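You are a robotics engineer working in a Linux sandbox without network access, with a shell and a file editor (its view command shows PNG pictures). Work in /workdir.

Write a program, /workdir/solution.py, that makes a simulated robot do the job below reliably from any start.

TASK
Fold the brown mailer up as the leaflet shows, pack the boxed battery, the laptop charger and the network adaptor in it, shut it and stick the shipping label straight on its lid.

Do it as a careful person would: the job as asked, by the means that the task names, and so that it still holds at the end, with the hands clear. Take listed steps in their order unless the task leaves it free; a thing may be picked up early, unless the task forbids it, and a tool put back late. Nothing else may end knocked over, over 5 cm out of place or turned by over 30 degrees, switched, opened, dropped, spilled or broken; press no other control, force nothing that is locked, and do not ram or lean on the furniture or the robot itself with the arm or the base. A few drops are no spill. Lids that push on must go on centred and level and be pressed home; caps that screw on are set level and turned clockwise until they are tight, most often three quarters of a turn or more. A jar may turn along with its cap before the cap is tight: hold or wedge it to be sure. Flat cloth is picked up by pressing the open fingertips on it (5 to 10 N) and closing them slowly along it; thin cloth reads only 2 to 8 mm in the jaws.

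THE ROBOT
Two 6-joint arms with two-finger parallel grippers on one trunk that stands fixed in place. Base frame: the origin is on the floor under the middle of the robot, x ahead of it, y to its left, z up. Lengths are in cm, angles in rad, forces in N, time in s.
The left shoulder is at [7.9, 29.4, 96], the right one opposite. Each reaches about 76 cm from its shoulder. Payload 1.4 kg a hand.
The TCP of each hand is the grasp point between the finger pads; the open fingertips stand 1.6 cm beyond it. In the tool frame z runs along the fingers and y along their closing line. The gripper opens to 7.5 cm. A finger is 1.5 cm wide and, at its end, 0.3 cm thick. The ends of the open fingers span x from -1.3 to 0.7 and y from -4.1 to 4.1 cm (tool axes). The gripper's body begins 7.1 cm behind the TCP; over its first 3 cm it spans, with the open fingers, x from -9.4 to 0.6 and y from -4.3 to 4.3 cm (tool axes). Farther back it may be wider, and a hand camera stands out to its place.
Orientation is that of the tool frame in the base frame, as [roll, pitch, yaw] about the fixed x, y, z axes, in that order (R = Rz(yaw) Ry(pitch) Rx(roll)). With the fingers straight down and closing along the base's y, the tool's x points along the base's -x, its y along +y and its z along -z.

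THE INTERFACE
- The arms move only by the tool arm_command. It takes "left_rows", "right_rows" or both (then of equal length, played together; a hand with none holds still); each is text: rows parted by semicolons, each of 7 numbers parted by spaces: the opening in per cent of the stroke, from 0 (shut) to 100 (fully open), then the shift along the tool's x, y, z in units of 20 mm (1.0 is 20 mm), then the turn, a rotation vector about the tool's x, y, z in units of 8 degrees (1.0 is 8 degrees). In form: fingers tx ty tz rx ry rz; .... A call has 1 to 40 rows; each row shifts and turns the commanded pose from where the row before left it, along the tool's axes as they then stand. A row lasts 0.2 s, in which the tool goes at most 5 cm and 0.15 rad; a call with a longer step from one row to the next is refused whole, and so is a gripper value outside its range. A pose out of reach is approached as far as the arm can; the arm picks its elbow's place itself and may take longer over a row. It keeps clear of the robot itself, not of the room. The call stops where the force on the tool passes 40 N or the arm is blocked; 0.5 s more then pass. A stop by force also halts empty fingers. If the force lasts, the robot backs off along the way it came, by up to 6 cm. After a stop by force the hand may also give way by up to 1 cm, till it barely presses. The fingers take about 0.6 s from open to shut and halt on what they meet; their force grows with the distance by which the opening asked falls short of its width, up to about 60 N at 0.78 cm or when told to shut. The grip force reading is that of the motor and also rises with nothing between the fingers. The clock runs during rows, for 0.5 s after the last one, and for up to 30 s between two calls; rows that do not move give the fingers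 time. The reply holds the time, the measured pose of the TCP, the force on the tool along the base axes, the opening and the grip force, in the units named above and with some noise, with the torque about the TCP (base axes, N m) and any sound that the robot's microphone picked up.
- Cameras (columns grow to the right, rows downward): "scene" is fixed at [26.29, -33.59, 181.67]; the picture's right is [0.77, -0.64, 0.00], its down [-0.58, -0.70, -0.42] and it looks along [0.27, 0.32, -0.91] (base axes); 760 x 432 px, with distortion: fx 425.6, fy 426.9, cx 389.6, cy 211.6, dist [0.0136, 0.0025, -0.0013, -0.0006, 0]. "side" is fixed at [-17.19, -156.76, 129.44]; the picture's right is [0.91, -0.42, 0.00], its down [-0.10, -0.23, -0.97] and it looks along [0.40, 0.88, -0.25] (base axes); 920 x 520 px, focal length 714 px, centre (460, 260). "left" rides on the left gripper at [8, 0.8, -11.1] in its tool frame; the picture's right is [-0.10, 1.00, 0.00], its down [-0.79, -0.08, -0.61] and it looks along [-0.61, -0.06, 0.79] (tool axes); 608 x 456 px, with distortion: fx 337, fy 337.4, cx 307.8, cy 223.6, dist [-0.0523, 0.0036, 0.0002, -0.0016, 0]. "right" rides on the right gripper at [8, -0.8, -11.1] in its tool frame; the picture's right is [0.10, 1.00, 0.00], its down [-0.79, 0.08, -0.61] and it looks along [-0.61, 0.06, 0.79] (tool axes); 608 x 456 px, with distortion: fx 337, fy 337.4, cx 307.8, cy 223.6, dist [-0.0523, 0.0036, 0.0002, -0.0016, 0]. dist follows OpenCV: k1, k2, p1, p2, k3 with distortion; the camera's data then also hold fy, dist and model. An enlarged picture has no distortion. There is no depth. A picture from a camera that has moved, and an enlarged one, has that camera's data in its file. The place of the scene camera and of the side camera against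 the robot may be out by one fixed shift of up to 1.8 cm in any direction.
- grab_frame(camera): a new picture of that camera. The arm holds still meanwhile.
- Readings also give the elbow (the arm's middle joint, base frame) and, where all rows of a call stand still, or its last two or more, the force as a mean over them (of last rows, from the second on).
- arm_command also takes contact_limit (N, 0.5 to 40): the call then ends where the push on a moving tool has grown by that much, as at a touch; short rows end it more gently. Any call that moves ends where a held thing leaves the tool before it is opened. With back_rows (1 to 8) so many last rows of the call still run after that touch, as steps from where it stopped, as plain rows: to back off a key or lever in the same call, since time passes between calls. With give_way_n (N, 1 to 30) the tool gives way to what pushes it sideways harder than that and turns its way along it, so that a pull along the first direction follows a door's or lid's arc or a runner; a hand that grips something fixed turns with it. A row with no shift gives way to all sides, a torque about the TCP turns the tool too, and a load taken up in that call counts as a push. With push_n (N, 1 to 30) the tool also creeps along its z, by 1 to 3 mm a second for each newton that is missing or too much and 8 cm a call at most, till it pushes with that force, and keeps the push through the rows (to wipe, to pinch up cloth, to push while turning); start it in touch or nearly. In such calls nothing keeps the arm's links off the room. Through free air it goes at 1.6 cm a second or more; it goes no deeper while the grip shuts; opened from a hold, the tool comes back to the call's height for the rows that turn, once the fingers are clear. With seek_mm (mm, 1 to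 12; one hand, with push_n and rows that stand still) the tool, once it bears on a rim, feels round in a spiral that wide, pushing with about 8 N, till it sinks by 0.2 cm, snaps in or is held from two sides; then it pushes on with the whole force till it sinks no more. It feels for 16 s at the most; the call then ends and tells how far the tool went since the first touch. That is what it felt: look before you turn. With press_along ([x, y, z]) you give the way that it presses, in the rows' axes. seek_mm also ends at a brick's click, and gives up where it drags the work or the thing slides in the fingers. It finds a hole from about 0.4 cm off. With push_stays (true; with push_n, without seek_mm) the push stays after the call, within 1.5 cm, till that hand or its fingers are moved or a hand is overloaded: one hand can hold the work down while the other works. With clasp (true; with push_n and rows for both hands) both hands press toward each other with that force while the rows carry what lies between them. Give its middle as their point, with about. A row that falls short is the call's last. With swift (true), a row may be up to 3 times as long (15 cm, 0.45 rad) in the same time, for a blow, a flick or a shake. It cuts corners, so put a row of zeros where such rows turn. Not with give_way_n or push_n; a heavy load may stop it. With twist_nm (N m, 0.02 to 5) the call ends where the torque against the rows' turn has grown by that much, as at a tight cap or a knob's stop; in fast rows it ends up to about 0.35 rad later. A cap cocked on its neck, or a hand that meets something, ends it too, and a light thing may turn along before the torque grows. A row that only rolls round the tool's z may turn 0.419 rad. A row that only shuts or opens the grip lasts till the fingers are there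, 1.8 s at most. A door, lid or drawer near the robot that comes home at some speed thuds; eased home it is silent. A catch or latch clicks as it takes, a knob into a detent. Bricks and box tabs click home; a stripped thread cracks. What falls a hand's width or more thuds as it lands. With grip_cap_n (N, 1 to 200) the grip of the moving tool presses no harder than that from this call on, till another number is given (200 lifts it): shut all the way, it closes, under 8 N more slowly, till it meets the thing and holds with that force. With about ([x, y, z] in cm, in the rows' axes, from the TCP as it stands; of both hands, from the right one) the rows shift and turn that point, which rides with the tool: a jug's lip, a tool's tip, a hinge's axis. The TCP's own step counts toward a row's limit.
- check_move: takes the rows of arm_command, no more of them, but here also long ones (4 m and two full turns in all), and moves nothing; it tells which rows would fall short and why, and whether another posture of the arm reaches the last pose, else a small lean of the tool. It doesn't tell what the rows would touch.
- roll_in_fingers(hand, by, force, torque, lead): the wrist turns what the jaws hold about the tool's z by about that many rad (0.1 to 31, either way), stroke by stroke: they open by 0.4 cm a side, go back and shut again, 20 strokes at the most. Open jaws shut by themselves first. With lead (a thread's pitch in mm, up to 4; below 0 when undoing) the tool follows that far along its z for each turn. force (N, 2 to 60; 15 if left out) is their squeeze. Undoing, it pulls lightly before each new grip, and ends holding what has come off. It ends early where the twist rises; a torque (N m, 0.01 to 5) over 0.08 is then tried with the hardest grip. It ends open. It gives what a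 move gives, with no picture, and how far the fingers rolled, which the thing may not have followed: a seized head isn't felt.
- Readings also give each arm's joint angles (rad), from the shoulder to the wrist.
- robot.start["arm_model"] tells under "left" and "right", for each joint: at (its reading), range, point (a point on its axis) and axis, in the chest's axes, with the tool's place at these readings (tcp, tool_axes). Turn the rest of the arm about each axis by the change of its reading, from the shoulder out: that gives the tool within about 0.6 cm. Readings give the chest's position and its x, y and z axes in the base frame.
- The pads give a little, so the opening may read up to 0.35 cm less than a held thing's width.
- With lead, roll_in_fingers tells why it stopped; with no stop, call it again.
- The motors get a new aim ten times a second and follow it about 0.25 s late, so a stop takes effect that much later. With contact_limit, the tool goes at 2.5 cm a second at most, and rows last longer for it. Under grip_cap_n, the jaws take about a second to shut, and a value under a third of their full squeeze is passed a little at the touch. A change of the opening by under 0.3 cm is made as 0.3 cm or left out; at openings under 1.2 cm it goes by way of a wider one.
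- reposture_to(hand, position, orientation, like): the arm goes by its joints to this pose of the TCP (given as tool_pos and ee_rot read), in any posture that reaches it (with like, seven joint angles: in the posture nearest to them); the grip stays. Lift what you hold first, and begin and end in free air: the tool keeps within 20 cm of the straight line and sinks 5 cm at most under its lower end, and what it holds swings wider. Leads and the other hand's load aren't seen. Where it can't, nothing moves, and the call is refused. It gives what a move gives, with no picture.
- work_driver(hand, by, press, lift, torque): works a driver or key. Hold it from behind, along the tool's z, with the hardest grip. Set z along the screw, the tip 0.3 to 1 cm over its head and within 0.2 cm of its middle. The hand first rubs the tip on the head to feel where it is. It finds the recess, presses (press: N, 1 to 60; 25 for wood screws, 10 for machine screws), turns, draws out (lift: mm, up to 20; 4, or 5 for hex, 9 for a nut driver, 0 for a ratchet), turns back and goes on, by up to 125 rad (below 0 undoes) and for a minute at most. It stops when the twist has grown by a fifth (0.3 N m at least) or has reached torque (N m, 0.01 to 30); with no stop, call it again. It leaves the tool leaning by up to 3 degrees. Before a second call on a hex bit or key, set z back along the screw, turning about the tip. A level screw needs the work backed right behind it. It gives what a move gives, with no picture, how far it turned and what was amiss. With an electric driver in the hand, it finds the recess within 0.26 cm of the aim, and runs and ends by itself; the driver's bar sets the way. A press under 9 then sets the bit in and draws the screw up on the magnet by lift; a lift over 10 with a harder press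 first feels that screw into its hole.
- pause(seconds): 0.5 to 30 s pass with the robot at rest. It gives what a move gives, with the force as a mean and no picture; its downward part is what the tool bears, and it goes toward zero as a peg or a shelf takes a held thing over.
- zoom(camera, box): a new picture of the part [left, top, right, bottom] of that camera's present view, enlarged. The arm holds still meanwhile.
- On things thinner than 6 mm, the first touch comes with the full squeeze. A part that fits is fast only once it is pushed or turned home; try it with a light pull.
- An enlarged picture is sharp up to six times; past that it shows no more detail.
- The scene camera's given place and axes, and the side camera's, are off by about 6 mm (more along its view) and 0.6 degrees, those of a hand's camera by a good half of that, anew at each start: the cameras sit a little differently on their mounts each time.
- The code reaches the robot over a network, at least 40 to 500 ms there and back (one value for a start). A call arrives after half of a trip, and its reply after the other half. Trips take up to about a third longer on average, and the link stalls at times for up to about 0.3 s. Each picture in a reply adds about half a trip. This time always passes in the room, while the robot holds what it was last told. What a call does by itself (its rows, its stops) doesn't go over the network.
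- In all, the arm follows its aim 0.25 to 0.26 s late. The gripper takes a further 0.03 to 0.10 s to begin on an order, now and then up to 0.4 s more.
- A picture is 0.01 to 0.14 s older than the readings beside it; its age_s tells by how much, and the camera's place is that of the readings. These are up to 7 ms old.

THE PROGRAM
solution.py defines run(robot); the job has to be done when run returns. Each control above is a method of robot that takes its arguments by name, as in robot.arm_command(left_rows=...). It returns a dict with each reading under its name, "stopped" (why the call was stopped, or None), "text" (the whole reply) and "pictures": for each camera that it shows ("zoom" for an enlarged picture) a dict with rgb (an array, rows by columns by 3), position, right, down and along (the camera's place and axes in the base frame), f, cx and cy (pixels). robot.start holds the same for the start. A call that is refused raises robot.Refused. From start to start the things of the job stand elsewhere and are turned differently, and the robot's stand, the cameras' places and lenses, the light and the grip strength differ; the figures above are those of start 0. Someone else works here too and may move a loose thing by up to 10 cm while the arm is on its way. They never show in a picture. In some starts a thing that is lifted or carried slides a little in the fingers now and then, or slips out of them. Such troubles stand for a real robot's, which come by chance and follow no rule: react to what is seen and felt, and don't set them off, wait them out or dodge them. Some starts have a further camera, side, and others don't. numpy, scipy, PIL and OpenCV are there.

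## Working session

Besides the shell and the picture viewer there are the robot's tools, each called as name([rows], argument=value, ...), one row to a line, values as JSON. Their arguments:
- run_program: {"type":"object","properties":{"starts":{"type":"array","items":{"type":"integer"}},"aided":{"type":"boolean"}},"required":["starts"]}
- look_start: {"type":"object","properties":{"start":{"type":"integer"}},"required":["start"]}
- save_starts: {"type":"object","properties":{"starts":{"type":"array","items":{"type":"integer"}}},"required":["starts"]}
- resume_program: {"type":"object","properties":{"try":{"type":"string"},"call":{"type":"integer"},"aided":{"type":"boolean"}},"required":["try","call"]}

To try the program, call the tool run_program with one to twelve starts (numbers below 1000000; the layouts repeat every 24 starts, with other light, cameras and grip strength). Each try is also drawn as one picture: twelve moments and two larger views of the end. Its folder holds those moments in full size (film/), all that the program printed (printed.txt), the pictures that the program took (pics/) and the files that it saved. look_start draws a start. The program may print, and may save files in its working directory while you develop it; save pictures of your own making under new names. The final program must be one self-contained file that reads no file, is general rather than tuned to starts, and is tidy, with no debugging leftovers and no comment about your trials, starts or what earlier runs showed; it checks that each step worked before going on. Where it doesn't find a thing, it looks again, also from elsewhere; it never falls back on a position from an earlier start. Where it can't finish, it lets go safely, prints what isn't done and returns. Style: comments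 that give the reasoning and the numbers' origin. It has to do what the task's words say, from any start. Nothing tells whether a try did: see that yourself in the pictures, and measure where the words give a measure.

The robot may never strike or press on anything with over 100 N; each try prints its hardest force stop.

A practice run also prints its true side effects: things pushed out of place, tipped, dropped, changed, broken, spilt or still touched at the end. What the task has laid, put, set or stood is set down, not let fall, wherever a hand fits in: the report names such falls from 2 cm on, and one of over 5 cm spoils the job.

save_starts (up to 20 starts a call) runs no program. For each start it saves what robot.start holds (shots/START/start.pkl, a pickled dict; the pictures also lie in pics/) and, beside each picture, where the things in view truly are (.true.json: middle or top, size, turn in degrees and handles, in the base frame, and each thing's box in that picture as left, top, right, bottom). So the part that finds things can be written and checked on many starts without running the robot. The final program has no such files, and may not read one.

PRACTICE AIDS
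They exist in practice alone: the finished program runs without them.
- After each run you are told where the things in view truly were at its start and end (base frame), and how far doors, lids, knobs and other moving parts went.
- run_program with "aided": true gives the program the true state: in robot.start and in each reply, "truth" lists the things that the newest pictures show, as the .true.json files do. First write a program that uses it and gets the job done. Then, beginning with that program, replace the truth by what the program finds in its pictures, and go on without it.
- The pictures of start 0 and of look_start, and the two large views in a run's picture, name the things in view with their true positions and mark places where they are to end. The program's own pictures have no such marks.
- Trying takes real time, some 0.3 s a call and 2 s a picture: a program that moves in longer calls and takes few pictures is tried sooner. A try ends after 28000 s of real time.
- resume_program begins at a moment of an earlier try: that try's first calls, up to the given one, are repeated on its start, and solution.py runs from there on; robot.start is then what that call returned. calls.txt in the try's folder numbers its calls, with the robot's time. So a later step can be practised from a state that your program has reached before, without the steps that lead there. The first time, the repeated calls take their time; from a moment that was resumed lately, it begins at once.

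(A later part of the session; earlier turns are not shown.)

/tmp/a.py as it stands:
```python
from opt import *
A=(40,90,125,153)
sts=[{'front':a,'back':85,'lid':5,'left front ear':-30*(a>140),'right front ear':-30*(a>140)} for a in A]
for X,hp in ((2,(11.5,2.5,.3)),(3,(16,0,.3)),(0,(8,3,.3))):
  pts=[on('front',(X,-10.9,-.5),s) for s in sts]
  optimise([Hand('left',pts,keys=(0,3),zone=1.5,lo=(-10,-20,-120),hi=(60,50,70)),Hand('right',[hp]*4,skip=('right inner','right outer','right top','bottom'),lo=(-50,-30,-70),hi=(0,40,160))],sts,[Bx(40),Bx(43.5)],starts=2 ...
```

```bash
cd /workdir; cat src/45_survey.py; cat exp/dbg.py; cat exp/trk.py; cat exp/a.py; cat build.py
```

```text
# ---------------------------------------------------------------------------
# Finding the things, and calibrating the cameras and arms on the flat blank
# ---------------------------------------------------------------------------
TABLE_MIDDLE = (50.0, 0.0)
ITEM_STUFF = {"battery": "battery", "charger": "dark", "adaptor": "white"}


def corners_of(parts):
    return np.vstack([apply(T, slab.corners) for slab, T in parts])


def blank_parts(x):
    return mailer_parts(flat_pose(*x, TABLE_Z), {})


def square_round(T, half):
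    return T[:3, 3] + np.array([(-1, -1, 0), (1, -1, 0), (1, 1, 0), (-1, 1, 0)]) * half


def level(T):
    return np.array([T[0, 3], T[1, 3], yaw_of(T)])


def cover(view, parts):
    """Leave out of a picture what is explained already."""
    for slab, T in parts:
        hull = cv2.convexHull(np.int32(np.clip(view.project(apply(T, slab.corners)), -4000, 4000)))
        for stuff in ("white", "battery", "dark"):
            cv2.fillConvexPoly(view.maps[stuff], hull, -1)
            cv2.polylines(view.maps[stuff], [hull], True, -1, math.ceil(view.scale(T[:3, 3])))


def patches(mask, least):
    """Row and column of each pixel in the patches that have so many pixels or more."""
    _, labels, stats, _ = cv2.connectedComponentsWithStats(np.uint8(mask))
    return np.argwhere(mask & (stats[:, cv2.CC_STAT_AREA] >= least)[labels])


def find_table(cell, view):
    blue = cv2.morphologyEx(np.uint8(view.plan("table", TABLE_Z, TABLE_MIDDLE, 75, 3) > 0), cv2.MORPH_OPEN, np.ones((5, 5)))
    points = patches(blue > 0, 1500) / 3 - 75 + TABLE_MIDDLE
    if not len(points):
        raise Trouble("the table is not in view")
    (x0, y0), (x1, y1) = np.percentile(points, (0.3, 99.7), axis=0)
    cell.table = (x0, x1, y0, y1)
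    # The standing leaflet is the one large white patch; all that it hides counts as taken.
    x, y = np.mgrid[-150:151, -150:151] / 2 + np.reshape(TABLE_MIDDLE, (2, 1, 1))
    white = (view.plan("white", TABLE_Z, TABLE_MIDDLE, 75, 2) > 0) & (x > x0 + 15) & (x < x1) & (y > y0 + 3) & (y < y1 - 3)
    white = cv2.morphologyEx(np.uint8(white), cv2.MORPH_CLOSE, np.ones((2, 2)))
    points = patches(white > 0, 700) / 2 - 75 + TABLE_MIDDLE
    cell.leaflet = []
    if len(points):
        hull = cv2.convexHull(np.float32(points))
        outline = next(o for o in (cv2.approxPolyDP(hull, e, True) for e in (0.7, 1.5, 3, 9)) if len(o) <= 12)
        cell.leaflet = [(Slab(outline[:, 0], 30), pose(p=UP * (TABLE_Z + 15)))]


def find_blank(view):
    pattern = [("card", [slab.outline for slab in SLABS.values()])]
    x, _ = search(view, pattern, TABLE_Z, TABLE_MIDDLE, 40, np.radians(np.arange(0, 360, 4)), 1.5)
    x, _ = fit_outline([view], blank_parts, "card", x, (2, 2, 0.1), (2.5, 1.2, 0.6))
    return flat_pose(*x, TABLE_Z) if view.agreement(blank_parts(x), "card", 0.6)[0] > 70 else None


def find_label(view, centre=TABLE_MIDDLE, half=55):
    """The white square that juts out from the dark feeder."""
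    beside = [np.array([(s * 4.2, -1), (s * 6, -1), (s * 6, 10.4), (s * 4.2, 10.4)]) for s in (1, -1)]
    behind = np.array([(-6, 4.2), (6, 4.2), (6, 10.4), (-6, 10.4)])
    x, score = search(view, [("white", [LABEL.outline]), ("dark", beside + [behind])], LABEL_Z, centre, half,
                      np.radians(np.arange(0, 360, 6)), 2)

    def model(y):
        return [(LABEL, flat_pose(*y, LABEL_Z))]

    x, _ = fit_outline([view], model, "white", x, (1, 1, 0.1), (0.9, 0.5, 0.4))
    return flat_pose(*x, LABEL_Z) if score > 0.3 and view.agreement(model(x), "white", 0.35)[0] > 18 else None


def find_item(view, name, centre=TABLE_MIDDLE, half=55, z=TABLE_Z):
    stuff, slab = ITEM_STUFF[name], ITEM_SLABS[name]
    x, score = search(view, [(stuff, [slab.outline])], z + ITEM_SIZES[name][2] * 0.7, centre, half,
                      np.radians(np.arange(0, 180, 6)), 3)

    def model(y):
        return item_parts(name, flat_pose(*y, z))

    x, _ = fit_outline([view], model, stuff, x, (1, 1, 0.15), (1.0, 0.6, 0.5))
    good, share = view.agreement(model(x), stuff, 0.4)
    return flat_pose(*x, z) if score > 0.45 and share > 0.45 and good > len(slab.rim) * 0.4 else None


def mask_known(cell, view):
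    """Leave out all that could be taken for an item."""
    x0, x1, y0, y1 = cell.table
    top = view.project([(x0, y0, TABLE_Z), (x1, y0, TABLE_Z), (x1, y1, TABLE_Z), (x0, y1, TABLE_Z)])
    off_table = cv2.fillConvexPoly(np.ones_like(view.clear), np.int32(top), 0) > 0
    for stuff in ITEM_STUFF.values():
        view.maps[stuff][off_table] = -1
    cover(view, [(Slab(slab.outline, 0.1), pose(p=UP * TABLE_Z)) for slab, _ in cell.leaflet] + feeder_parts(cell.label))
    cover(view, [part for name, T in cell.items.items() for part in item_parts(name, T)])
    cover(view, [(block(19, 9.5, 2), cell.B @ pose(p=UP * 3))] if cell.packed else [])


def survey(cell, view, names):
    """Note where a picture of the table shows the named items."""
    mask_known(cell, view)
    for name in names:
        # A half hidden battery would pass for the adaptor.
        if name not in cell.items and (name != "adaptor" or "battery" in [*cell.items, *cell.packed]):
            T = find_item(view, name)
            if T is not None:
                cell.items[name] = T
                cover(view, item_parts(name, T))


def look_for(cell, found, examine):
    """Go over the table, as a whole and by halves, moving the arms about until they hide nothing."""
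    for y in (36, 18, 50, 27):
        for side in sorted(SIDES, key=lambda s: -abs(cell.arms.aim[s][1, 3])):
            cell.go(side, home_pose(side, y), speed=25)
        for middle in (None, 30, -30):
            examine(cell.look_down(middle and square_round(pose(p=(48, middle, TABLE_Z)), 30)))
            if found():
                return


def look_round(cell):
    def missing():
        return ["blank"] * (cell.B is None) + ["label"] * (cell.label is None) + [n for n in ITEM_SIZES if n not in cell.items]

    def examine(view):
        if cell.B is None and view.whole:
            find_table(cell, view)
            cell.B = find_blank(view)
        if cell.label is None:
            cell.label = find_label(view)
        if cell.label is not None:
            survey(cell, view, ITEM_SIZES)

    cell.B, cell.items, cell.label = None, {}, None
    look_for(cell, lambda: not missing(), examine)
    if missing():
        raise Trouble("not found: " + ", ".join(missing()))


def calibration_poses(cell, side, count):
    """Hand poses that look at the blank from near by and differ in every joint as much as they can."""
    gap, found, rng = cell.clearance(side, 0), [], cell.rng
    for _ in range(4000):
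        turn = rng.uniform(-2.2, 2.2)
        R = frame([rng.uniform(-0.7, 1.0), rng.uniform(-1.0, 1.0), -1], [-math.cos(turn), -math.sin(turn), 0])
        sight = R @ unit([-0.45, 0, 0.89])  # the middle of what the fingers leave free of the picture
        target = apply(cell.B, (rng.uniform(-8, 8), rng.uniform(0, 12), 0))
        T = pose(R, target - sight * rng.uniform(26, 40) - R @ (8, 0, -11.1))
        q, room = solve_arm(side, T)
        if sight[2] < -0.65 and room > 0.2 and gap(q) > 6:
            found.append(q)
        if len(found) == 120:
            break
    if len(found) < count:
        raise Trouble("the %s hand can't look at the blank" % side)
    chosen = [found[0]]
    while len(chosen) < count:
        chosen.append(found[cdist(found, chosen).min(1).argmax()])
    tour = [solve_arm(side, cell.arms.aim[side])[0]]
    while chosen:
        tour.append(chosen.pop(cdist([tour[-1]], chosen, "chebyshev").argmin()))
    return [chain(side, q)[-1] for q in tour[1:]]


def sight_blank(view, B):
    """The blank's outline in a picture whose camera may be several degrees off; None if it doesn't show well."""
    def model(x):
        return mailer_parts(shifted(about(view.T[:3, 3], x[:3]), x[3:]) @ B, {})

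    x, _ = fit_outline([view], model, "card", np.zeros(6), [rad(4)] * 3 + [1.5] * 3, (5, 4, 3, 2, 1, 0.5, 0.3))
    good, share = view.agreement(model(x), "card")
    return view.sightings(model(x), "card", 0.25) if good > 45 and share > 0.4 else None


def calibrate(cell):
    """The blank is a large flat target of known shape that all three cameras see. Fitting every picture of it
    at once ties both arms and the scene camera to each other and to the table top."""
    def from_above():
        view = cell.look_down(corners_of(mailer_parts(cell.B, {})))
        return "scene", view, sight_blank(view, cell.B)

    shots = [from_above()]
    for side in SIDES:
        for T in calibration_poses(cell, side, 8):
            cell.go(side, T, 0, margin=4, speed=25)
            view = cell.look_from(side)
            shots.append((side, view, sight_blank(view, cell.B)))
        cell.go_home(side)
    shots.append(from_above())
    shots = [shot for shot in shots if shot[2] is not None]
    taken = [shot[0] for shot in shots]
    if taken.count("scene") < 2 or min(map(taken.count, SIDES)) < 5:
        raise Trouble("the blank did not show well enough to calibrate")

    def residuals(x):
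        parts, cal = blank_parts(x[:3]), {"left": Calibration("left", x[9:26]), "right": Calibration("right", x[26:])}
        return np.concatenate([view.misfit(seen, parts, cell.overhead_pose(view.given, x[3:9]) if camera == "scene"
                                           else cal[camera].camera_pose(view.reading, view.given))
                               for camera, view, seen in shots])

    x = prior = np.concatenate([level(cell.B), np.zeros(40)])
    sigma = np.concatenate([(5, 5, 0.2), [rad(0.5)] * 3, [0.9] * 3, Calibration.SPREAD, Calibration.SPREAD])
    for scale in (3, 0.5, 0.15, 0.08):
        x, _ = adjust(residuals, x, prior, sigma, scale, 2)
    # If someone has moved the blank meanwhile, no one place of it fits all the pictures.
    errors = np.split(abs(residuals(x)), np.cumsum([len(seen[0]) for _, _, seen in shots])[:-1])
    if max(map(np.median, errors)) > 0.25:
        raise Trouble("the pictures of the blank don't agree")
    cell.B, cell.overhead_error = flat_pose(*x[:3], TABLE_Z), x[3:9]
    cell.arms.calibrate("left", Calibration("left", x[9:26]))
    cell.arms.calibrate("right", Calibration("right", x[26:]))
    return errors
import pickle,base64,builtins,time,traceback,zlib
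np.set_printoptions(precision=1,suppress=True,linewidth=220)
def log(*a):
    with open('log.txt','a') as f: builtins.print(*a,file=f)
def print(*a): builtins.print(*a); log('PRINT',*a)
RESUME={}
TR={}; TRN={}
NAMES={'battery':'boxed battery','charger':'laptop charger','adaptor':'network adaptor','label':'shipping label'}
LONG={n:{'front':'front wall','back':'back wall','flap':'tuck flap'}.get(n,n.replace('outer','outer wall').replace('inner','inner wall').replace(' top',' wall top').replace('wing','lid wing')) for n in CREASES}
class Counting:
    def __init__(s,robot): s._r=robot; s.n=0; s.start=robot.start; s.Refused=robot.Refused; s.pics=0; s.note(robot.start)
    def note(s,r):
        for t in r.get('truth',()):
            n=t['name'].replace('brown mailer ',''); TR[n]=t; TRN[n]=s.n
    def __getattr__(s,name):
        f=getattr(s._r,name)
        def g(**k):
            r=f(**k); s.n+=1; s.note(r); s.pics+=name in('zoom','grab_frame'); s.last=r
            m=re.search('heard[^\n]*',r['text'])
            if m: log('   ',s.n,m.group(0)[:40])
            if r.get('stopped') and 'left the tool' not in r['stopped']: log('   STOP',s.n,r['stopped'][:110])
            m=re.search('[^\n]*short[^\n]*',r['text'])
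            if m: log('   SHORT',s.n,m.group(0)[:160])
            return r
        return g
DEV={'G':np.eye(4)}
def true_pose_of(n,z=74.):
    t=TR[NAMES.get(n,n)]; return DEV['G']@flat_pose(*t['centre'][:2],rad(t['yaw']),z)
def true_box(): return true_pose_of('brown mailer')
def true_angles():
    A={n:TR[LONG[n]]['now'] for n in CREASES if LONG[n] in TR}; Bt=inv(DEV['G'])@true_box()
    for w,sg in (('front',-1),('back',1)):
        best=TRN.get(LONG[w],-1)
        for sd,k in (('left',-1),('right',1)):
            n='%s %s ear'%(sd,w)
            if TRN.get(n,-1)>best and TRN[n]==TRN['brown mailer']:
                best=TRN[n]; a=np.array(TR[n]['axis'])@Bt[:3,:3]*(-k)*sg; A[w]=math.degrees(math.atan2(a[2],a[1]*sg))
        if w=='back' and TRN.get('lid',-1)>best and TRN['lid']==TRN['brown mailer']:
            p=apply(inv(Bt),TR['lid']['pivot']); A[w]=math.degrees(math.atan2(p[2]-.15,p[1]-4.9))
    return A
def perr(T,U,m=360):
    d=inv(U)@T; return '%.1f %.1f %.1f'%(d[0,3],d[1,3],(math.degrees(yaw_of(d))+m/2)%m-m/2)
def pp(T): return '%.1f %.1f %.0f'%(T[0,3],T[1,3],math.degrees(yaw_of(T)))
def short(n): return ''.join(w[0] for w in n.split())+('l' if n=='flap' else '')
def angs(A): return ' '.join('%s%.0f'%(short(n),v) for n,v in A.items() if abs(v)>2)
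def felt(arms,side):
    q=solve_arm(side,arms.reading(side))[0]; tq=(solve_arm(side,arms.cmd[side])[0]-q)*STIFFNESS; w=1/np.array([.3,.3,.3,.07,.07,.07])
    return np.linalg.lstsq(jacobian(side,q)[:3].T*w[:,None],tq*w,rcond=None)[0]
def say(hand,tag='',tip=TIP):
    c,side=hand.cell,hand.side; a=c.arms; Rb=c.B[:3,:3]*((1,1,1) if side=='right' else (-1,1,1)); A=true_angles() if TR else {}
    if TR and DEV.get('peek',0): c.robot.grab_frame(camera='scene'); A=true_angles()
    log('   ',tag,side[0],apply(hand.at,tip),'lag',hand.lag(tip),'F',(felt(a,side)@Rb).round(),'w%.2f'%a.width(side),*(['|',perr(true_box(),c.B),TR['brown mailer']['tilt'] or '',angs(A)] if TR and DEV.get('peek',0) else []))
def note(*a): log('  ',*a)
def signature(r): return (round(r['clock'],1),)+tuple(np.round(r['left_tool_pos'],1))
def save_state(c,done):
    d={k:v for k,v in c.__dict__.items() if k not in('robot','arms','overhead','rng')}; a={k:v for k,v in c.arms.__dict__.items() if k not in('robot','reply')}
    a['cal']={s:k.x for s,k in a['cal'].items()}; d['leaflet']=[(s.outline,T) for s,T in c.leaflet]
    o={k:getattr(c.overhead,k) for k in('T','f','c','size')}
    pickle.dump(dict(cell=d,arms=a,over=o,done=done,n=c.robot.n,TR=TR,TRN=TRN,DEV=DEV,pos=c.arms.reply['left_tool_pos']+c.arms.reply['right_tool_pos']),open('state_%s.pkl'%done,'wb'))
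def steps_run(robot,steps,dev={}):
    robot=Counting(robot); first=0; names=[n for n,_ in steps]
    pos=np.array(robot.start.get('left_tool_pos',[0]*3)+robot.start.get('right_tool_pos',[0]*3))
    sts=[pickle.loads(zlib.decompress(base64.b64decode(b))) for b in RESUME.values()] if robot.start.get('clock',1)>0.5 else []
    if sts:
        st=min(sts,key=lambda s:np.abs(pos-s['pos']).sum()); c=Cell.__new__(Cell); c.__dict__.update(st['cell']); c.robot=robot; [c.__dict__.setdefault(k,v) for k,v in dict(packed=[],pinching=None,holding=None).items()]; c.rng=np.random.default_rng(0)
        c.leaflet=[(Slab(o,30),T) for o,T in c.leaflet]; c.overhead=View.__new__(View); c.overhead.__dict__.update(st['over'])
        a=c.arms=Arms.__new__(Arms); a.__dict__.update(st['arms']); a.astray=set(); a.robot=robot; a.reply=robot.start; a.cal={s:Calibration(s,x) for s,x in a.cal.items()}
        robot.n=st['n']; TR.update(st['TR']); TRN.update(st['TRN']); DEV.update(st['DEV']); first=names.index(st['done'])+1
    else: c=Cell(robot)
    DEV['t0']=time.process_time(); DEV.update(dev)
    for n,f in steps[first:]:
        try: f(c)
        except Exception as e:
            log('FAIL',n,repr(e) if isinstance(e,Trouble) else traceback.format_exc()[-700:]); break
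        c.arms.wait(.5); save_state(c,n)
        log('==',n,'n%d t%.0f p%d cpu%.0f'%(robot.n,c.arms.reply['clock'],robot.pics,time.process_time()-DEV['t0']),pp(c.B),angs(true_angles()) if TR else '')
    return c
def d_cal(c):
    look_round(c); e=calibrate(c); log('  cal max',round(max(np.median(x) for x in e),2),len(e))
    if TR:
        DEV['G']=c.B@inv(true_box()); log('  gauge',perr(c.B,inv(DEV['G'])@c.B))
    v=c.look_down(); find_table(c,v); L=find_label(c.look_down(square_round(c.label,14)),c.label[:2,3],5); c.label=c.label if L is None else L
    for n in ITEM_SIZES: locate(c,n)
    if TR: log('  edge %.1f'%c.table[0],*['%s %s;'%(n[0],perr(T,true_pose_of(n),180)) for n,T in c.items.items()],perr(c.label,true_pose_of('label')))
def watch(cell, side, eye, target):
    gap, best = cell.clearance(side, 0), (1.5, None)
    eye, target = apply(cell.B, [np.multiply(eye, (1 if side == "right" else -1, 1, 1)), target])
    for roll in np.radians(np.arange(0, 360, 20)):
        R = frame(target - eye, UP) @ rot(UP * roll) @ rot(Y * rad(22))
        T = pose(R, eye - R @ (8, 0, -11.1))
        q, room = solve_arm(side, T)
        worth = min(15 * room, gap(q) - 2, 4) + 0.3 * abs(math.cos(roll))
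        if room > 0.1 and worth > best[0]: best = (worth, T)
    if best[1] is None: return None
    cell.go(side, best[1], 0, margin=3, speed=25)
    return cell.look_from(side)
def free_hands(cell): return [s for s in SIDES if not cell.arms.push[s].any() and cell.pinching!=s and cell.holding!=s]
def dump(cell,v,cam):
    p=cell.robot.last['pictures']; p=dict(p.get('zoom') or p[cam]); p['rgb']=cv2.imencode('.png',p['rgb'])[1]
    return dict(cam=cam,pic=p,T=v.T,clear=np.packbits(v.clear>0))
def inspect(cell, creases):
    for s in free_hands(cell): cell.go_home(s)
    v=cell.look_down(square_round(cell.B@pose(p=(0,5,4)),29)); out=[dump(cell,v,'scene')]
    if DEV.get('hands',1) and creases:
        for s in free_hands(cell):
            for eye in ((36,-6,24),(17,-17,33))[:DEV.get('hands',1)]:
                v=watch(cell,s,eye,(0,3,7))
                if v is not None: out.append(dump(cell,v,s))
            cell.go_home(s)
    B,A=true_box(),true_angles()
    pickle.dump(dict(views=out,B0=cell.B,A0=dict(cell.angles),creases=list(creases),B=B,A=A,age={n:cell.robot.n-TRN.get(LONG[n],0) for n in CREASES},pinching=cell.pinching,packed=list(cell.packed),tilt=TR['brown mailer']['tilt']),open('ins_%04d.pkl'%cell.robot.n,'wb'))
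    log('  see',perr(B,cell.B),TR['brown mailer']['tilt'] or '',' '.join('%s%.0f'%(short(n),A.get(n,-99)) for n in CREASES if n in creases or abs(A.get(n,0)-cell.angles[n])>6))
    cell.B=B; cell.angles.update({n:A[n] for n in A if cell.robot.n-TRN.get(LONG[n],0)<14 or n in('front','back')})
def item_in_box(name):
    t=TR[NAMES[name]]; return '%s %s y%.0f t%.0f'%(name,apply(inv(true_box())@DEV['G'],t['centre']),(t['yaw']-TR['brown mailer']['yaw']+90)%180-90,t['tilt'])
def check_load(cell,name,side,G):
    v=cell.look_from(side); t=TR[NAMES[name]]; d=apply(inv(cell.arms.at(side)@inv(G))@DEV['G'],t['centre'])-UP*ITEM_SIZES[name][2]/2
    log('  load',d,t['tilt']); pickle.dump(dict(view=dump(cell,v,side),name=name,side=side,G=G,at=cell.arms.at(side),t=t,gauge=DEV['G'],B=cell.B,A=cell.angles),open('load_%04d.pkl'%cell.robot.n,'wb'))
def check_packed(cell,name,side):
    v=cell.look_from(side); log('  packed',item_in_box(name)); pickle.dump(dict(view=dump(cell,v,side),name=name,side=side,t=TR[NAMES[name]],gauge=DEV['G'],B=cell.B,A=cell.angles),open('packed_%04d.pkl'%cell.robot.n,'wb'))
L_,R_=(lambda c:Hand(c,'left')),(lambda c:Hand(c,'right'))
def true_label():
    t=TR['shipping label']; return t
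def label_in_hand(c,G):
    H=c.arms.at('right'); v=c.look_down(square_round(H@inv(G),9)); t=TR['shipping label']
    cen=apply(inv(H)@DEV['G'],t['centre']); dy=t['yaw']+math.degrees(yaw_of(DEV['G'])-yaw_of(H@inv(G)))
    log('  held',apply(G,cen),t['tilt'],'dyaw %.1f'%dy, t.get('size'))
    pickle.dump(dict(view=dump(c,v,'scene'),at=H,t=t,gauge=DEV['G'],G=G,B=c.B),open('label_%04d.pkl'%c.robot.n,'wb'))
    d=apply(G,cen); return inv(flat_pose(d[0],d[1],rad(((dy+45)%90-45)*.9)))@G
def d_take(c):
    for k in range(6):
        c.grip=take_label(c,k)
        if c.grip is not None: return
    raise Trouble('stuck')
def d_stick(c):
    P=c.B@LABEL_PLACE; stick_label(c,c.grip); c.go_home('right'); inspect(c,[]); c.go('right',P@tool((0,2.5,2),(-15,10,45)),0); press_label(c,P); c.go_home('right'); inspect(c,['lid']); t=TR['shipping label']
    log('  label',apply(inv(true_box())@DEV['G'],t['centre']),'%.1f'%(t['yaw']-TR['brown mailer']['yaw']),t['tilt'],np.array(t['foot_top_z'])-74)
STEPS=[('cal',d_cal),('place',place_blank),('walls',fold_walls),('ears1',lambda c:fold_ears(c,L_(c))),('ears2',lambda c:fold_ears(c,R_(c))),
 ('up1',lambda c:raise_end(c,R_(c))),('up2',lambda c:raise_end(c,L_(c))),('roll1',lambda c:roll_end(c,L_(c))),('roll2',lambda c:roll_end(c,R_(c))),
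 ('bend',open_wide),('pack1',lambda c:pack(c,'battery')),('pack2',lambda c:pack(c,'charger')),('pack3',lambda c:pack(c,'adaptor')),('close',close_up),('take',d_take),('stick',d_stick)]
def run(robot):
    c=steps_run(robot,STEPS,dict(hands=2,peek=0))
import sys,glob,base64,pickle,zlib
txt=''.join(open(p).read() for p in sorted(glob.glob('/workdir/src/*.py')))
open('/workdir/dev/lib.py','w').write(txt)
for e in sys.argv[1:]:
    if ':' in e:
        r,s=e.split(':'); r,*k=r.split('.'); d=glob.glob('/workdir/runs/%03d_start%s'%(int(r),k[0] if k else '*'))[0]; b=open(f'{d}/state_{s}.pkl','rb').read()
        txt+='\nRESUME[%r]=%r\n'%(e,base64.b64encode(zlib.compress(b))); print('resume',d.split('/')[-1],'call',pickle.loads(b)['n'])
    else: txt+='\n\n'+open(e).read()
open('/workdir/solution.py','w').write(txt); compile(txt,'s','exec')
```

```bash
cd /workdir; cat src/30_motion.py; cat src/50_hand.py
```

```text
# ---------------------------------------------------------------------------
# Moving the arms. Their joints are springs, so a push is made by commanding
# each joint past its place by the torque wanted over its stiffness.
# ---------------------------------------------------------------------------
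STIFFNESS = np.array([80.0, 80.0, 80.0, 10.0, 10.0, 10.0])  # N m/rad, from the tool's give against the table
TIP = np.array([0.0, 0.0, 1.6])
STROKE = 0.075  # cm of opening for one per cent
NO_PUSH = np.zeros(6)
LEVERS = np.array([45.0, 45.0, 35.0, 22.0, 18.0, 12.0])  # about how many cm the hand goes for a radian of each joint


def jacobian(side, q):
    """Metres that the fingertips move, and hundredths of a radian that they turn, for a radian of each joint."""
    frames = chain(side, q)
    tip = apply(frames[-1], TIP)
    axes = np.array([F[:3, :3] @ axis for F, axis in zip(frames, JOINT_AXES)])
    return np.hstack([np.cross(axes, [tip - F[:3, 3] for F in frames[:6]]), axes]).T / 100


def wrench(T, force, point):
    """A force at a point of the tool, as a force at the fingertips and a moment (N cm)."""
    return np.concatenate([force, np.cross(T[:3, :3] @ (point - TIP), force)])


class Calibration:
    """How an arm truly stands: zero errors of its joints, a small tilt and shift of its foot,
    and the seat of its camera. The spreads follow the errors that the robot's description names."""
    SPREAD = np.array([rad(2)] * 6 + [rad(0.7)] * 2 + [0.7] * 3 + [rad(0.25)] * 3 + [0.2] * 3)

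    def __init__(self, side, x=np.zeros(17)):
        self.side, self.x, self.offsets = side, x, x[:6]
        self.foot = shifted(about(SHOULDER[side], [x[6], x[7], 0]), x[8:11])
        self.seat = pose(rot(x[11:14]), x[14:17])

    def true_pose(self, reading):
        return self.foot @ chain(self.side, solve_arm(self.side, reading)[0] + self.offsets)[-1]

    def camera_pose(self, reading, given):
        return self.true_pose(reading) @ inv(reading) @ given @ self.seat

    def command(self, T, push):
        q = solve_arm(self.side, inv(self.foot) @ T)[0] - self.offsets
        if push.any():
            q = q + jacobian(self.side, q).T @ push / STIFFNESS
        return chain(self.side, np.clip(q, JOINT_LOW + 0.02, JOINT_HIGH - 0.02))[-1]


class Halted(Trouble):
    """The robot ended a move early."""


class Arms:
    """A waypoint is a true tool pose, or a tuple of that, a push (N; None for none) and perhaps an opening (%)."""

    def __init__(self, robot):
        self.robot, self.reply, self.clicked = robot, robot.start, False
        self.astray = set()  # arms whose commanded pose is no longer known exactly
        self.cal = {s: Calibration(s) for s in SIDES}
        self.cmd = {s: self.reading(s) for s in SIDES}
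        self.aim = dict(self.cmd)
        self.push = {s: NO_PUSH for s in SIDES}
        self.opening = {s: min(self.width(s) / STROKE, 100) for s in SIDES}

    def reading(self, side):
        R = Rotation.from_euler("xyz", self.reply[side + "_ee_rot"]).as_matrix()
        return pose(R, self.reply[side + "_tool_pos"])

    def at(self, side):
        return self.cal[side].true_pose(self.reading(side))

    def lag(self, side, tip=TIP):
        """From where a point of the tool is to where it should be."""
        return apply(self.aim[side], tip) - apply(self.at(side), tip)

    def width(self, side):
        return self.reply[side + "_gripper_width"]

    def calibrate(self, side, cal):
        self.cal[side] = cal
        self.aim[side] = cal.true_pose(self.cmd[side])

    def note(self, reply):
        self.reply = reply
        self.clicked |= bool(re.search("heard.*click", reply["text"]))

    def wait(self, seconds):
        self.note(self.robot.pause(seconds=seconds))

    def relax(self, side):
        """Rows are steps from the last command, which is unknown after a stop; this names an absolute pose again."""
        T = self.reading(side)
        self.astray.discard(side)
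        try:
            self.note(self.robot.reposture_to(hand=side, position=T[:3, 3].tolist(),
                                              orientation=Rotation.from_matrix(T[:3, :3]).as_euler("xyz").tolist()))
        except self.robot.Refused:
            pass
        self.cmd[side], self.aim[side], self.push[side] = T, self.cal[side].true_pose(T), NO_PUSH

    def steps(self, side, waypoints, speed, opening=None):
        """Waypoints cut up into (pose, push, opening) for each row of 0.2 s."""
        out, A, F = [], self.aim[side], self.push[side]
        g = self.opening[side] if opening is None else opening
        for waypoint in waypoints:
            B, G, h = (*waypoint, g)[:3] if isinstance(waypoint, tuple) else (waypoint, None, g)
            G = NO_PUSH if G is None else np.concatenate([G, np.zeros(6 - len(G))])
            n = math.ceil(max(np.linalg.norm(B[:3, 3] - A[:3, 3]) / (speed * 0.2), np.linalg.norm((G - F)[:3]) / 2.5,
                              np.linalg.norm(rotvec(A[:3, :3].T @ B[:3, :3])) / min(0.13, 0.03 + speed * 0.01),
                              abs(h - g) / 12, 1) - 1e-6)
            out += [(blend(A, B, t), F + (G - F) * t, g + (h - g) * t) for t in np.arange(1, n + 1) / n]
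            A, F, g = B, G, h
        return out

    def send(self, todo, options):
        """One call with as many of the steps as fit; gives the number of the step that each row belongs to."""
        rows, owners = {s: [] for s in todo[0]}, []
        for k, step in enumerate(todo):
            goals = {s: self.cal[s].command(T, push) for s, (T, push, _) in step.items()}
            # The interface takes 40 rows of up to 5 cm and 0.15 rad.
            n = math.ceil(max(max(np.linalg.norm(D[:3, 3]) / 4.5, np.linalg.norm(rotvec(D[:3, :3])) / 0.14, 1)
                              for D in (inv(self.cmd[s]) @ goal for s, goal in goals.items())))
            if owners and len(owners) + n > 40:
                break
            for s, goal in goals.items():
                for left in range(n, 0, -1):
                    D = inv(self.cmd[s]) @ blend(self.cmd[s], goal, 1 / left)
                    row = [np.clip(step[s][2], 0, 100), *(D[:3, 3] / 2.0), *(rotvec(D[:3, :3]) / rad(8))]
                    rows[s].append(" ".join("%.5f" % v for v in row))
                    self.cmd[s] = self.cmd[s] @ D
                self.cmd[s] = goal
                self.aim[s], self.push[s], self.opening[s] = step[s]
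            owners += [k] * n
        self.note(self.robot.arm_command(**{s + "_rows": ";".join(r) for s, r in rows.items()}, **options))
        return owners

    def play(self, plans, carrying=False, **options):
        todo = [{s: plan[min(k, len(plan) - 1)] for s, plan in plans.items()}
                for k in range(max(map(len, plans.values())))]
        while todo:
            owners = self.send(todo, options)
            # The robot trims rows that come near its own body. A little of that does no harm to the soft arm's work.
            trimmed = [float(cm) for cm in re.findall(r"short by ([\d.]+) cm", self.reply["text"])]
            self.astray.update(plans if trimmed else ())
            stopped = self.reply["stopped"] or ("a row fell short" if max(trimmed, default=0) > 1.5 else None)
            if not stopped:
                todo = todo[owners[-1] + 1:]
            elif "left the tool" in stopped and not carrying:
                # The robot takes a panel that springs off a finger for a lost load. Both arms then stand
                # where they stopped, so the idle one has to take up its push again.
                row = re.search(r"row (\d+)", stopped)
                done = owners[min(int(row.group(1)), len(owners)) - 1 if row else -1]
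                idle = {s: (self.aim[s], self.push[s], self.opening[s]) for s in SIDES}
                todo = [{**idle, **step} for step in todo[done:]]
                self.cmd = {s: self.reading(s) for s in SIDES}
            else:
                for s in SIDES:
                    self.relax(s)
                raise Halted(stopped)

    def move(self, side, waypoints, speed=15, opening=None, **options):
        self.play({side: self.steps(side, waypoints, speed, opening)}, **options)

    def move_both(self, waypoints_of, speed=15, opening=None):
        self.play({s: self.steps(s, waypoints_of(s), speed, opening) for s in SIDES})

    def set_opening(self, side, opening, rows=3, **options):
        self.move(side, [(self.aim[side], self.push[side])] * rows, opening=opening, **options)

    def settle(self, side, **options):
        """Take out the arm's sag and the lag from its friction; gives the push that does it."""
        for _ in range(2):
            lag = self.lag(side)
            if np.linalg.norm(lag) > 0.15:
                self.move(side, [(self.aim[side], self.push[side][:3] + lag * (2, 2, 3.5))] * 2, **options)
        return self.push[side][:3]

    def balls(self, side):
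        """Where the arm is now."""
        return arm_balls(side, solve_arm(side, self.at(side))[0], hand_balls(side, self.width(side) / STROKE))


# ---------------------------------------------------------------------------
# Working at the mailer. It is symmetric, so every move is written for the
# right hand in the mailer's frame and is mirrored for the left one. The leans
# come from a search for the most room between hand, panels and joint limits.
# ---------------------------------------------------------------------------
MIRROR, FLIP = np.diag([-1.0, 1, 1, 1]), np.diag([1.0, -1, 1, 1])
X, Y = np.eye(3)[:2]


def axes(tx, ty, az):
    """A lean: the fingers point down, swung tx degrees toward +X and ty toward +Y;
    the camera stands toward the front (az = 0), the right (90) or the left (-90)."""
    return rot([rad(ty), -rad(tx), 0]) @ frame(-UP, [math.sin(rad(az)), -math.cos(rad(az)), 0])


def tool(point, lean, tip=TIP):
    """The tool's pose that brings a point of it, by default the fingertips, to a point."""
    R = axes(*lean) if np.ndim(lean) == 1 else lean
    return pose(R, point - R @ tip)


def one_finger(point, lean, opening, toward):
    """The same for the pad of the finger that stands toward a direction."""
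    return tool(point, lean, TIP + Y * opening * STROKE / 2 * np.sign(tool(point, lean)[:3, 1] @ toward))


def on_panel(name, point, angles):
    return apply(panel_frames(angles)[name], point)


def mirror(side, T):
    return T if side == "right" else MIRROR @ T @ FLIP


class Hand:
    def __init__(self, cell, side):
        self.cell, self.arms, self.side = cell, cell.arms, side

    @property
    def other(self):
        return Hand(self.cell, OTHER[self.side])

    @property
    def aim(self):
        return mirror(self.side, inv(self.cell.B) @ self.arms.aim[self.side])

    @property
    def at(self):
        return mirror(self.side, inv(self.cell.B) @ self.arms.at(self.side))

    def lag(self, tip=TIP):
        return apply(self.aim, tip) - apply(self.at, tip)

    def own(self, part):
        return self.side + " " + part

    def placed(self, waypoint):
        if not isinstance(waypoint, tuple):
            return self.cell.B @ mirror(self.side, waypoint)
        T, push, *opening = waypoint
        if push is not None:
            push = np.reshape(push, (-1, 3))
            push = push * (1 if self.side == "right" else np.array([[-1, 1, 1], [1, -1, -1]])[:len(push)])
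            push = (push @ self.cell.B[:3, :3].T).ravel()
        return (self.placed(T), push, *opening)

    def move(self, waypoints, speed=15, opening=None, **options):
        self.arms.move(self.side, [self.placed(w) for w in waypoints], speed, opening, **options)

    def go(self, T, opening, **options):
        self.cell.go(self.side, self.placed(T), opening, **options)

    def set_opening(self, opening, rows=3, **options):
        self.arms.set_opening(self.side, opening, rows, **options)

    def draw_off(self, step, speed=12):
        """Take the push off, then step away."""
        self.move([self.aim, shifted(self.aim, step)], speed)

    def leave(self, step):
        self.draw_off(step)
        self.cell.go_home(self.side)

    def press(self, T, force, opening=0, above=4):
        """Hold the card down on the table with the fingertips."""
        self.go(shifted(T, UP * above), opening, margin=1.5)
        self.move([shifted(T, UP * 1.2), T, (T, -force * UP)], 6)


class Fold:
    """Turning a crease with fingertips that bear on one point of a panel beyond it. The moment (N cm) is what
    the crease resists with at a right angle. Card springs back to about 0.57 of the angle it was bent to."""

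    def __init__(self, crease, panel, point, leans, moment, rest=(), tip=TIP):
        self.crease, self.panel, self.point, self.leans, self.tip = crease, panel, point, leans, tip
        self.rest = dict(rest)
        _, pivot, axis, _ = PANELS[crease]
        self.force = moment / abs(np.cross([*axis, 0], np.subtract(point, [*pivot, 0]))[2])

    def frame(self, angle):
        return panel_frames({**self.rest, self.crease: angle})[self.panel]

    def pose(self, angle):
        point = apply(self.frame(angle), self.point)
        point[2] = max(point[2], 0.25)
        return tool(point, between(angle, list(self.leans), list(self.leans.values())), self.tip)

    def at(self, angle, effort):
        return self.pose(angle), self.frame(angle)[:3, 2] * self.force * effort

    def sweep(self, *marks):
        """Waypoints every 6 degrees through marks of (angle, share of the moment)."""
        return [self.at(*mark) for a, b in zip(marks, marks[1:])
                for mark in np.linspace(a, b, int(abs(b[0] - a[0]) / 6) + 2)]

    def lead(self, hand, first, last, efforts, most=14):
        """A sweep in stages, each of which adds to the push what the hand lagged behind in the one before."""
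        extra = np.zeros(3)

        def pushed(angle):
            T, push = self.at(angle, np.interp(angle, *efforts))
            push = push + self.frame(angle)[:3, :3] @ extra
            return T, push * min(1, most / np.linalg.norm(push))

        stages = np.linspace(first, last, math.ceil(abs(last - first) / 15) + 1)
        for a, b in zip(stages, stages[1:]):
            for attempt in range(3):
                hand.move([pushed(c) for c in (np.linspace(a, b, 4)[1:] if attempt == 0 else [b])], 8)
                lag = hand.lag(self.tip) @ self.frame(b)[:3, :3]
                extra += 2 * (lag - np.clip(lag, -0.15, 0.15))
                if np.linalg.norm(lag) < 0.6:
                    break


def until(cell, what, done, attempt, look, tries=3):
    """Do a step, look at what came of it, and do it again if need be."""
    for count in range(tries):
        try:
            attempt(count)
        except Trouble as trouble:
            note("again", what, trouble)
            cell.back_off()
        look()
        if done():
            return
    raise Trouble("could not " + what)


def fold_until(cell, what, least, others, attempt, tries=3):
    """The same for a step that has to leave some creases at no less than some angles, and may move others."""
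    def done():
        return least() if callable(least) else all(cell.angles[name] >= angle for name, angle in least.items())

    until(cell, what, done, attempt, lambda: inspect(cell, others if callable(least) else [*least, *others]), tries)
```

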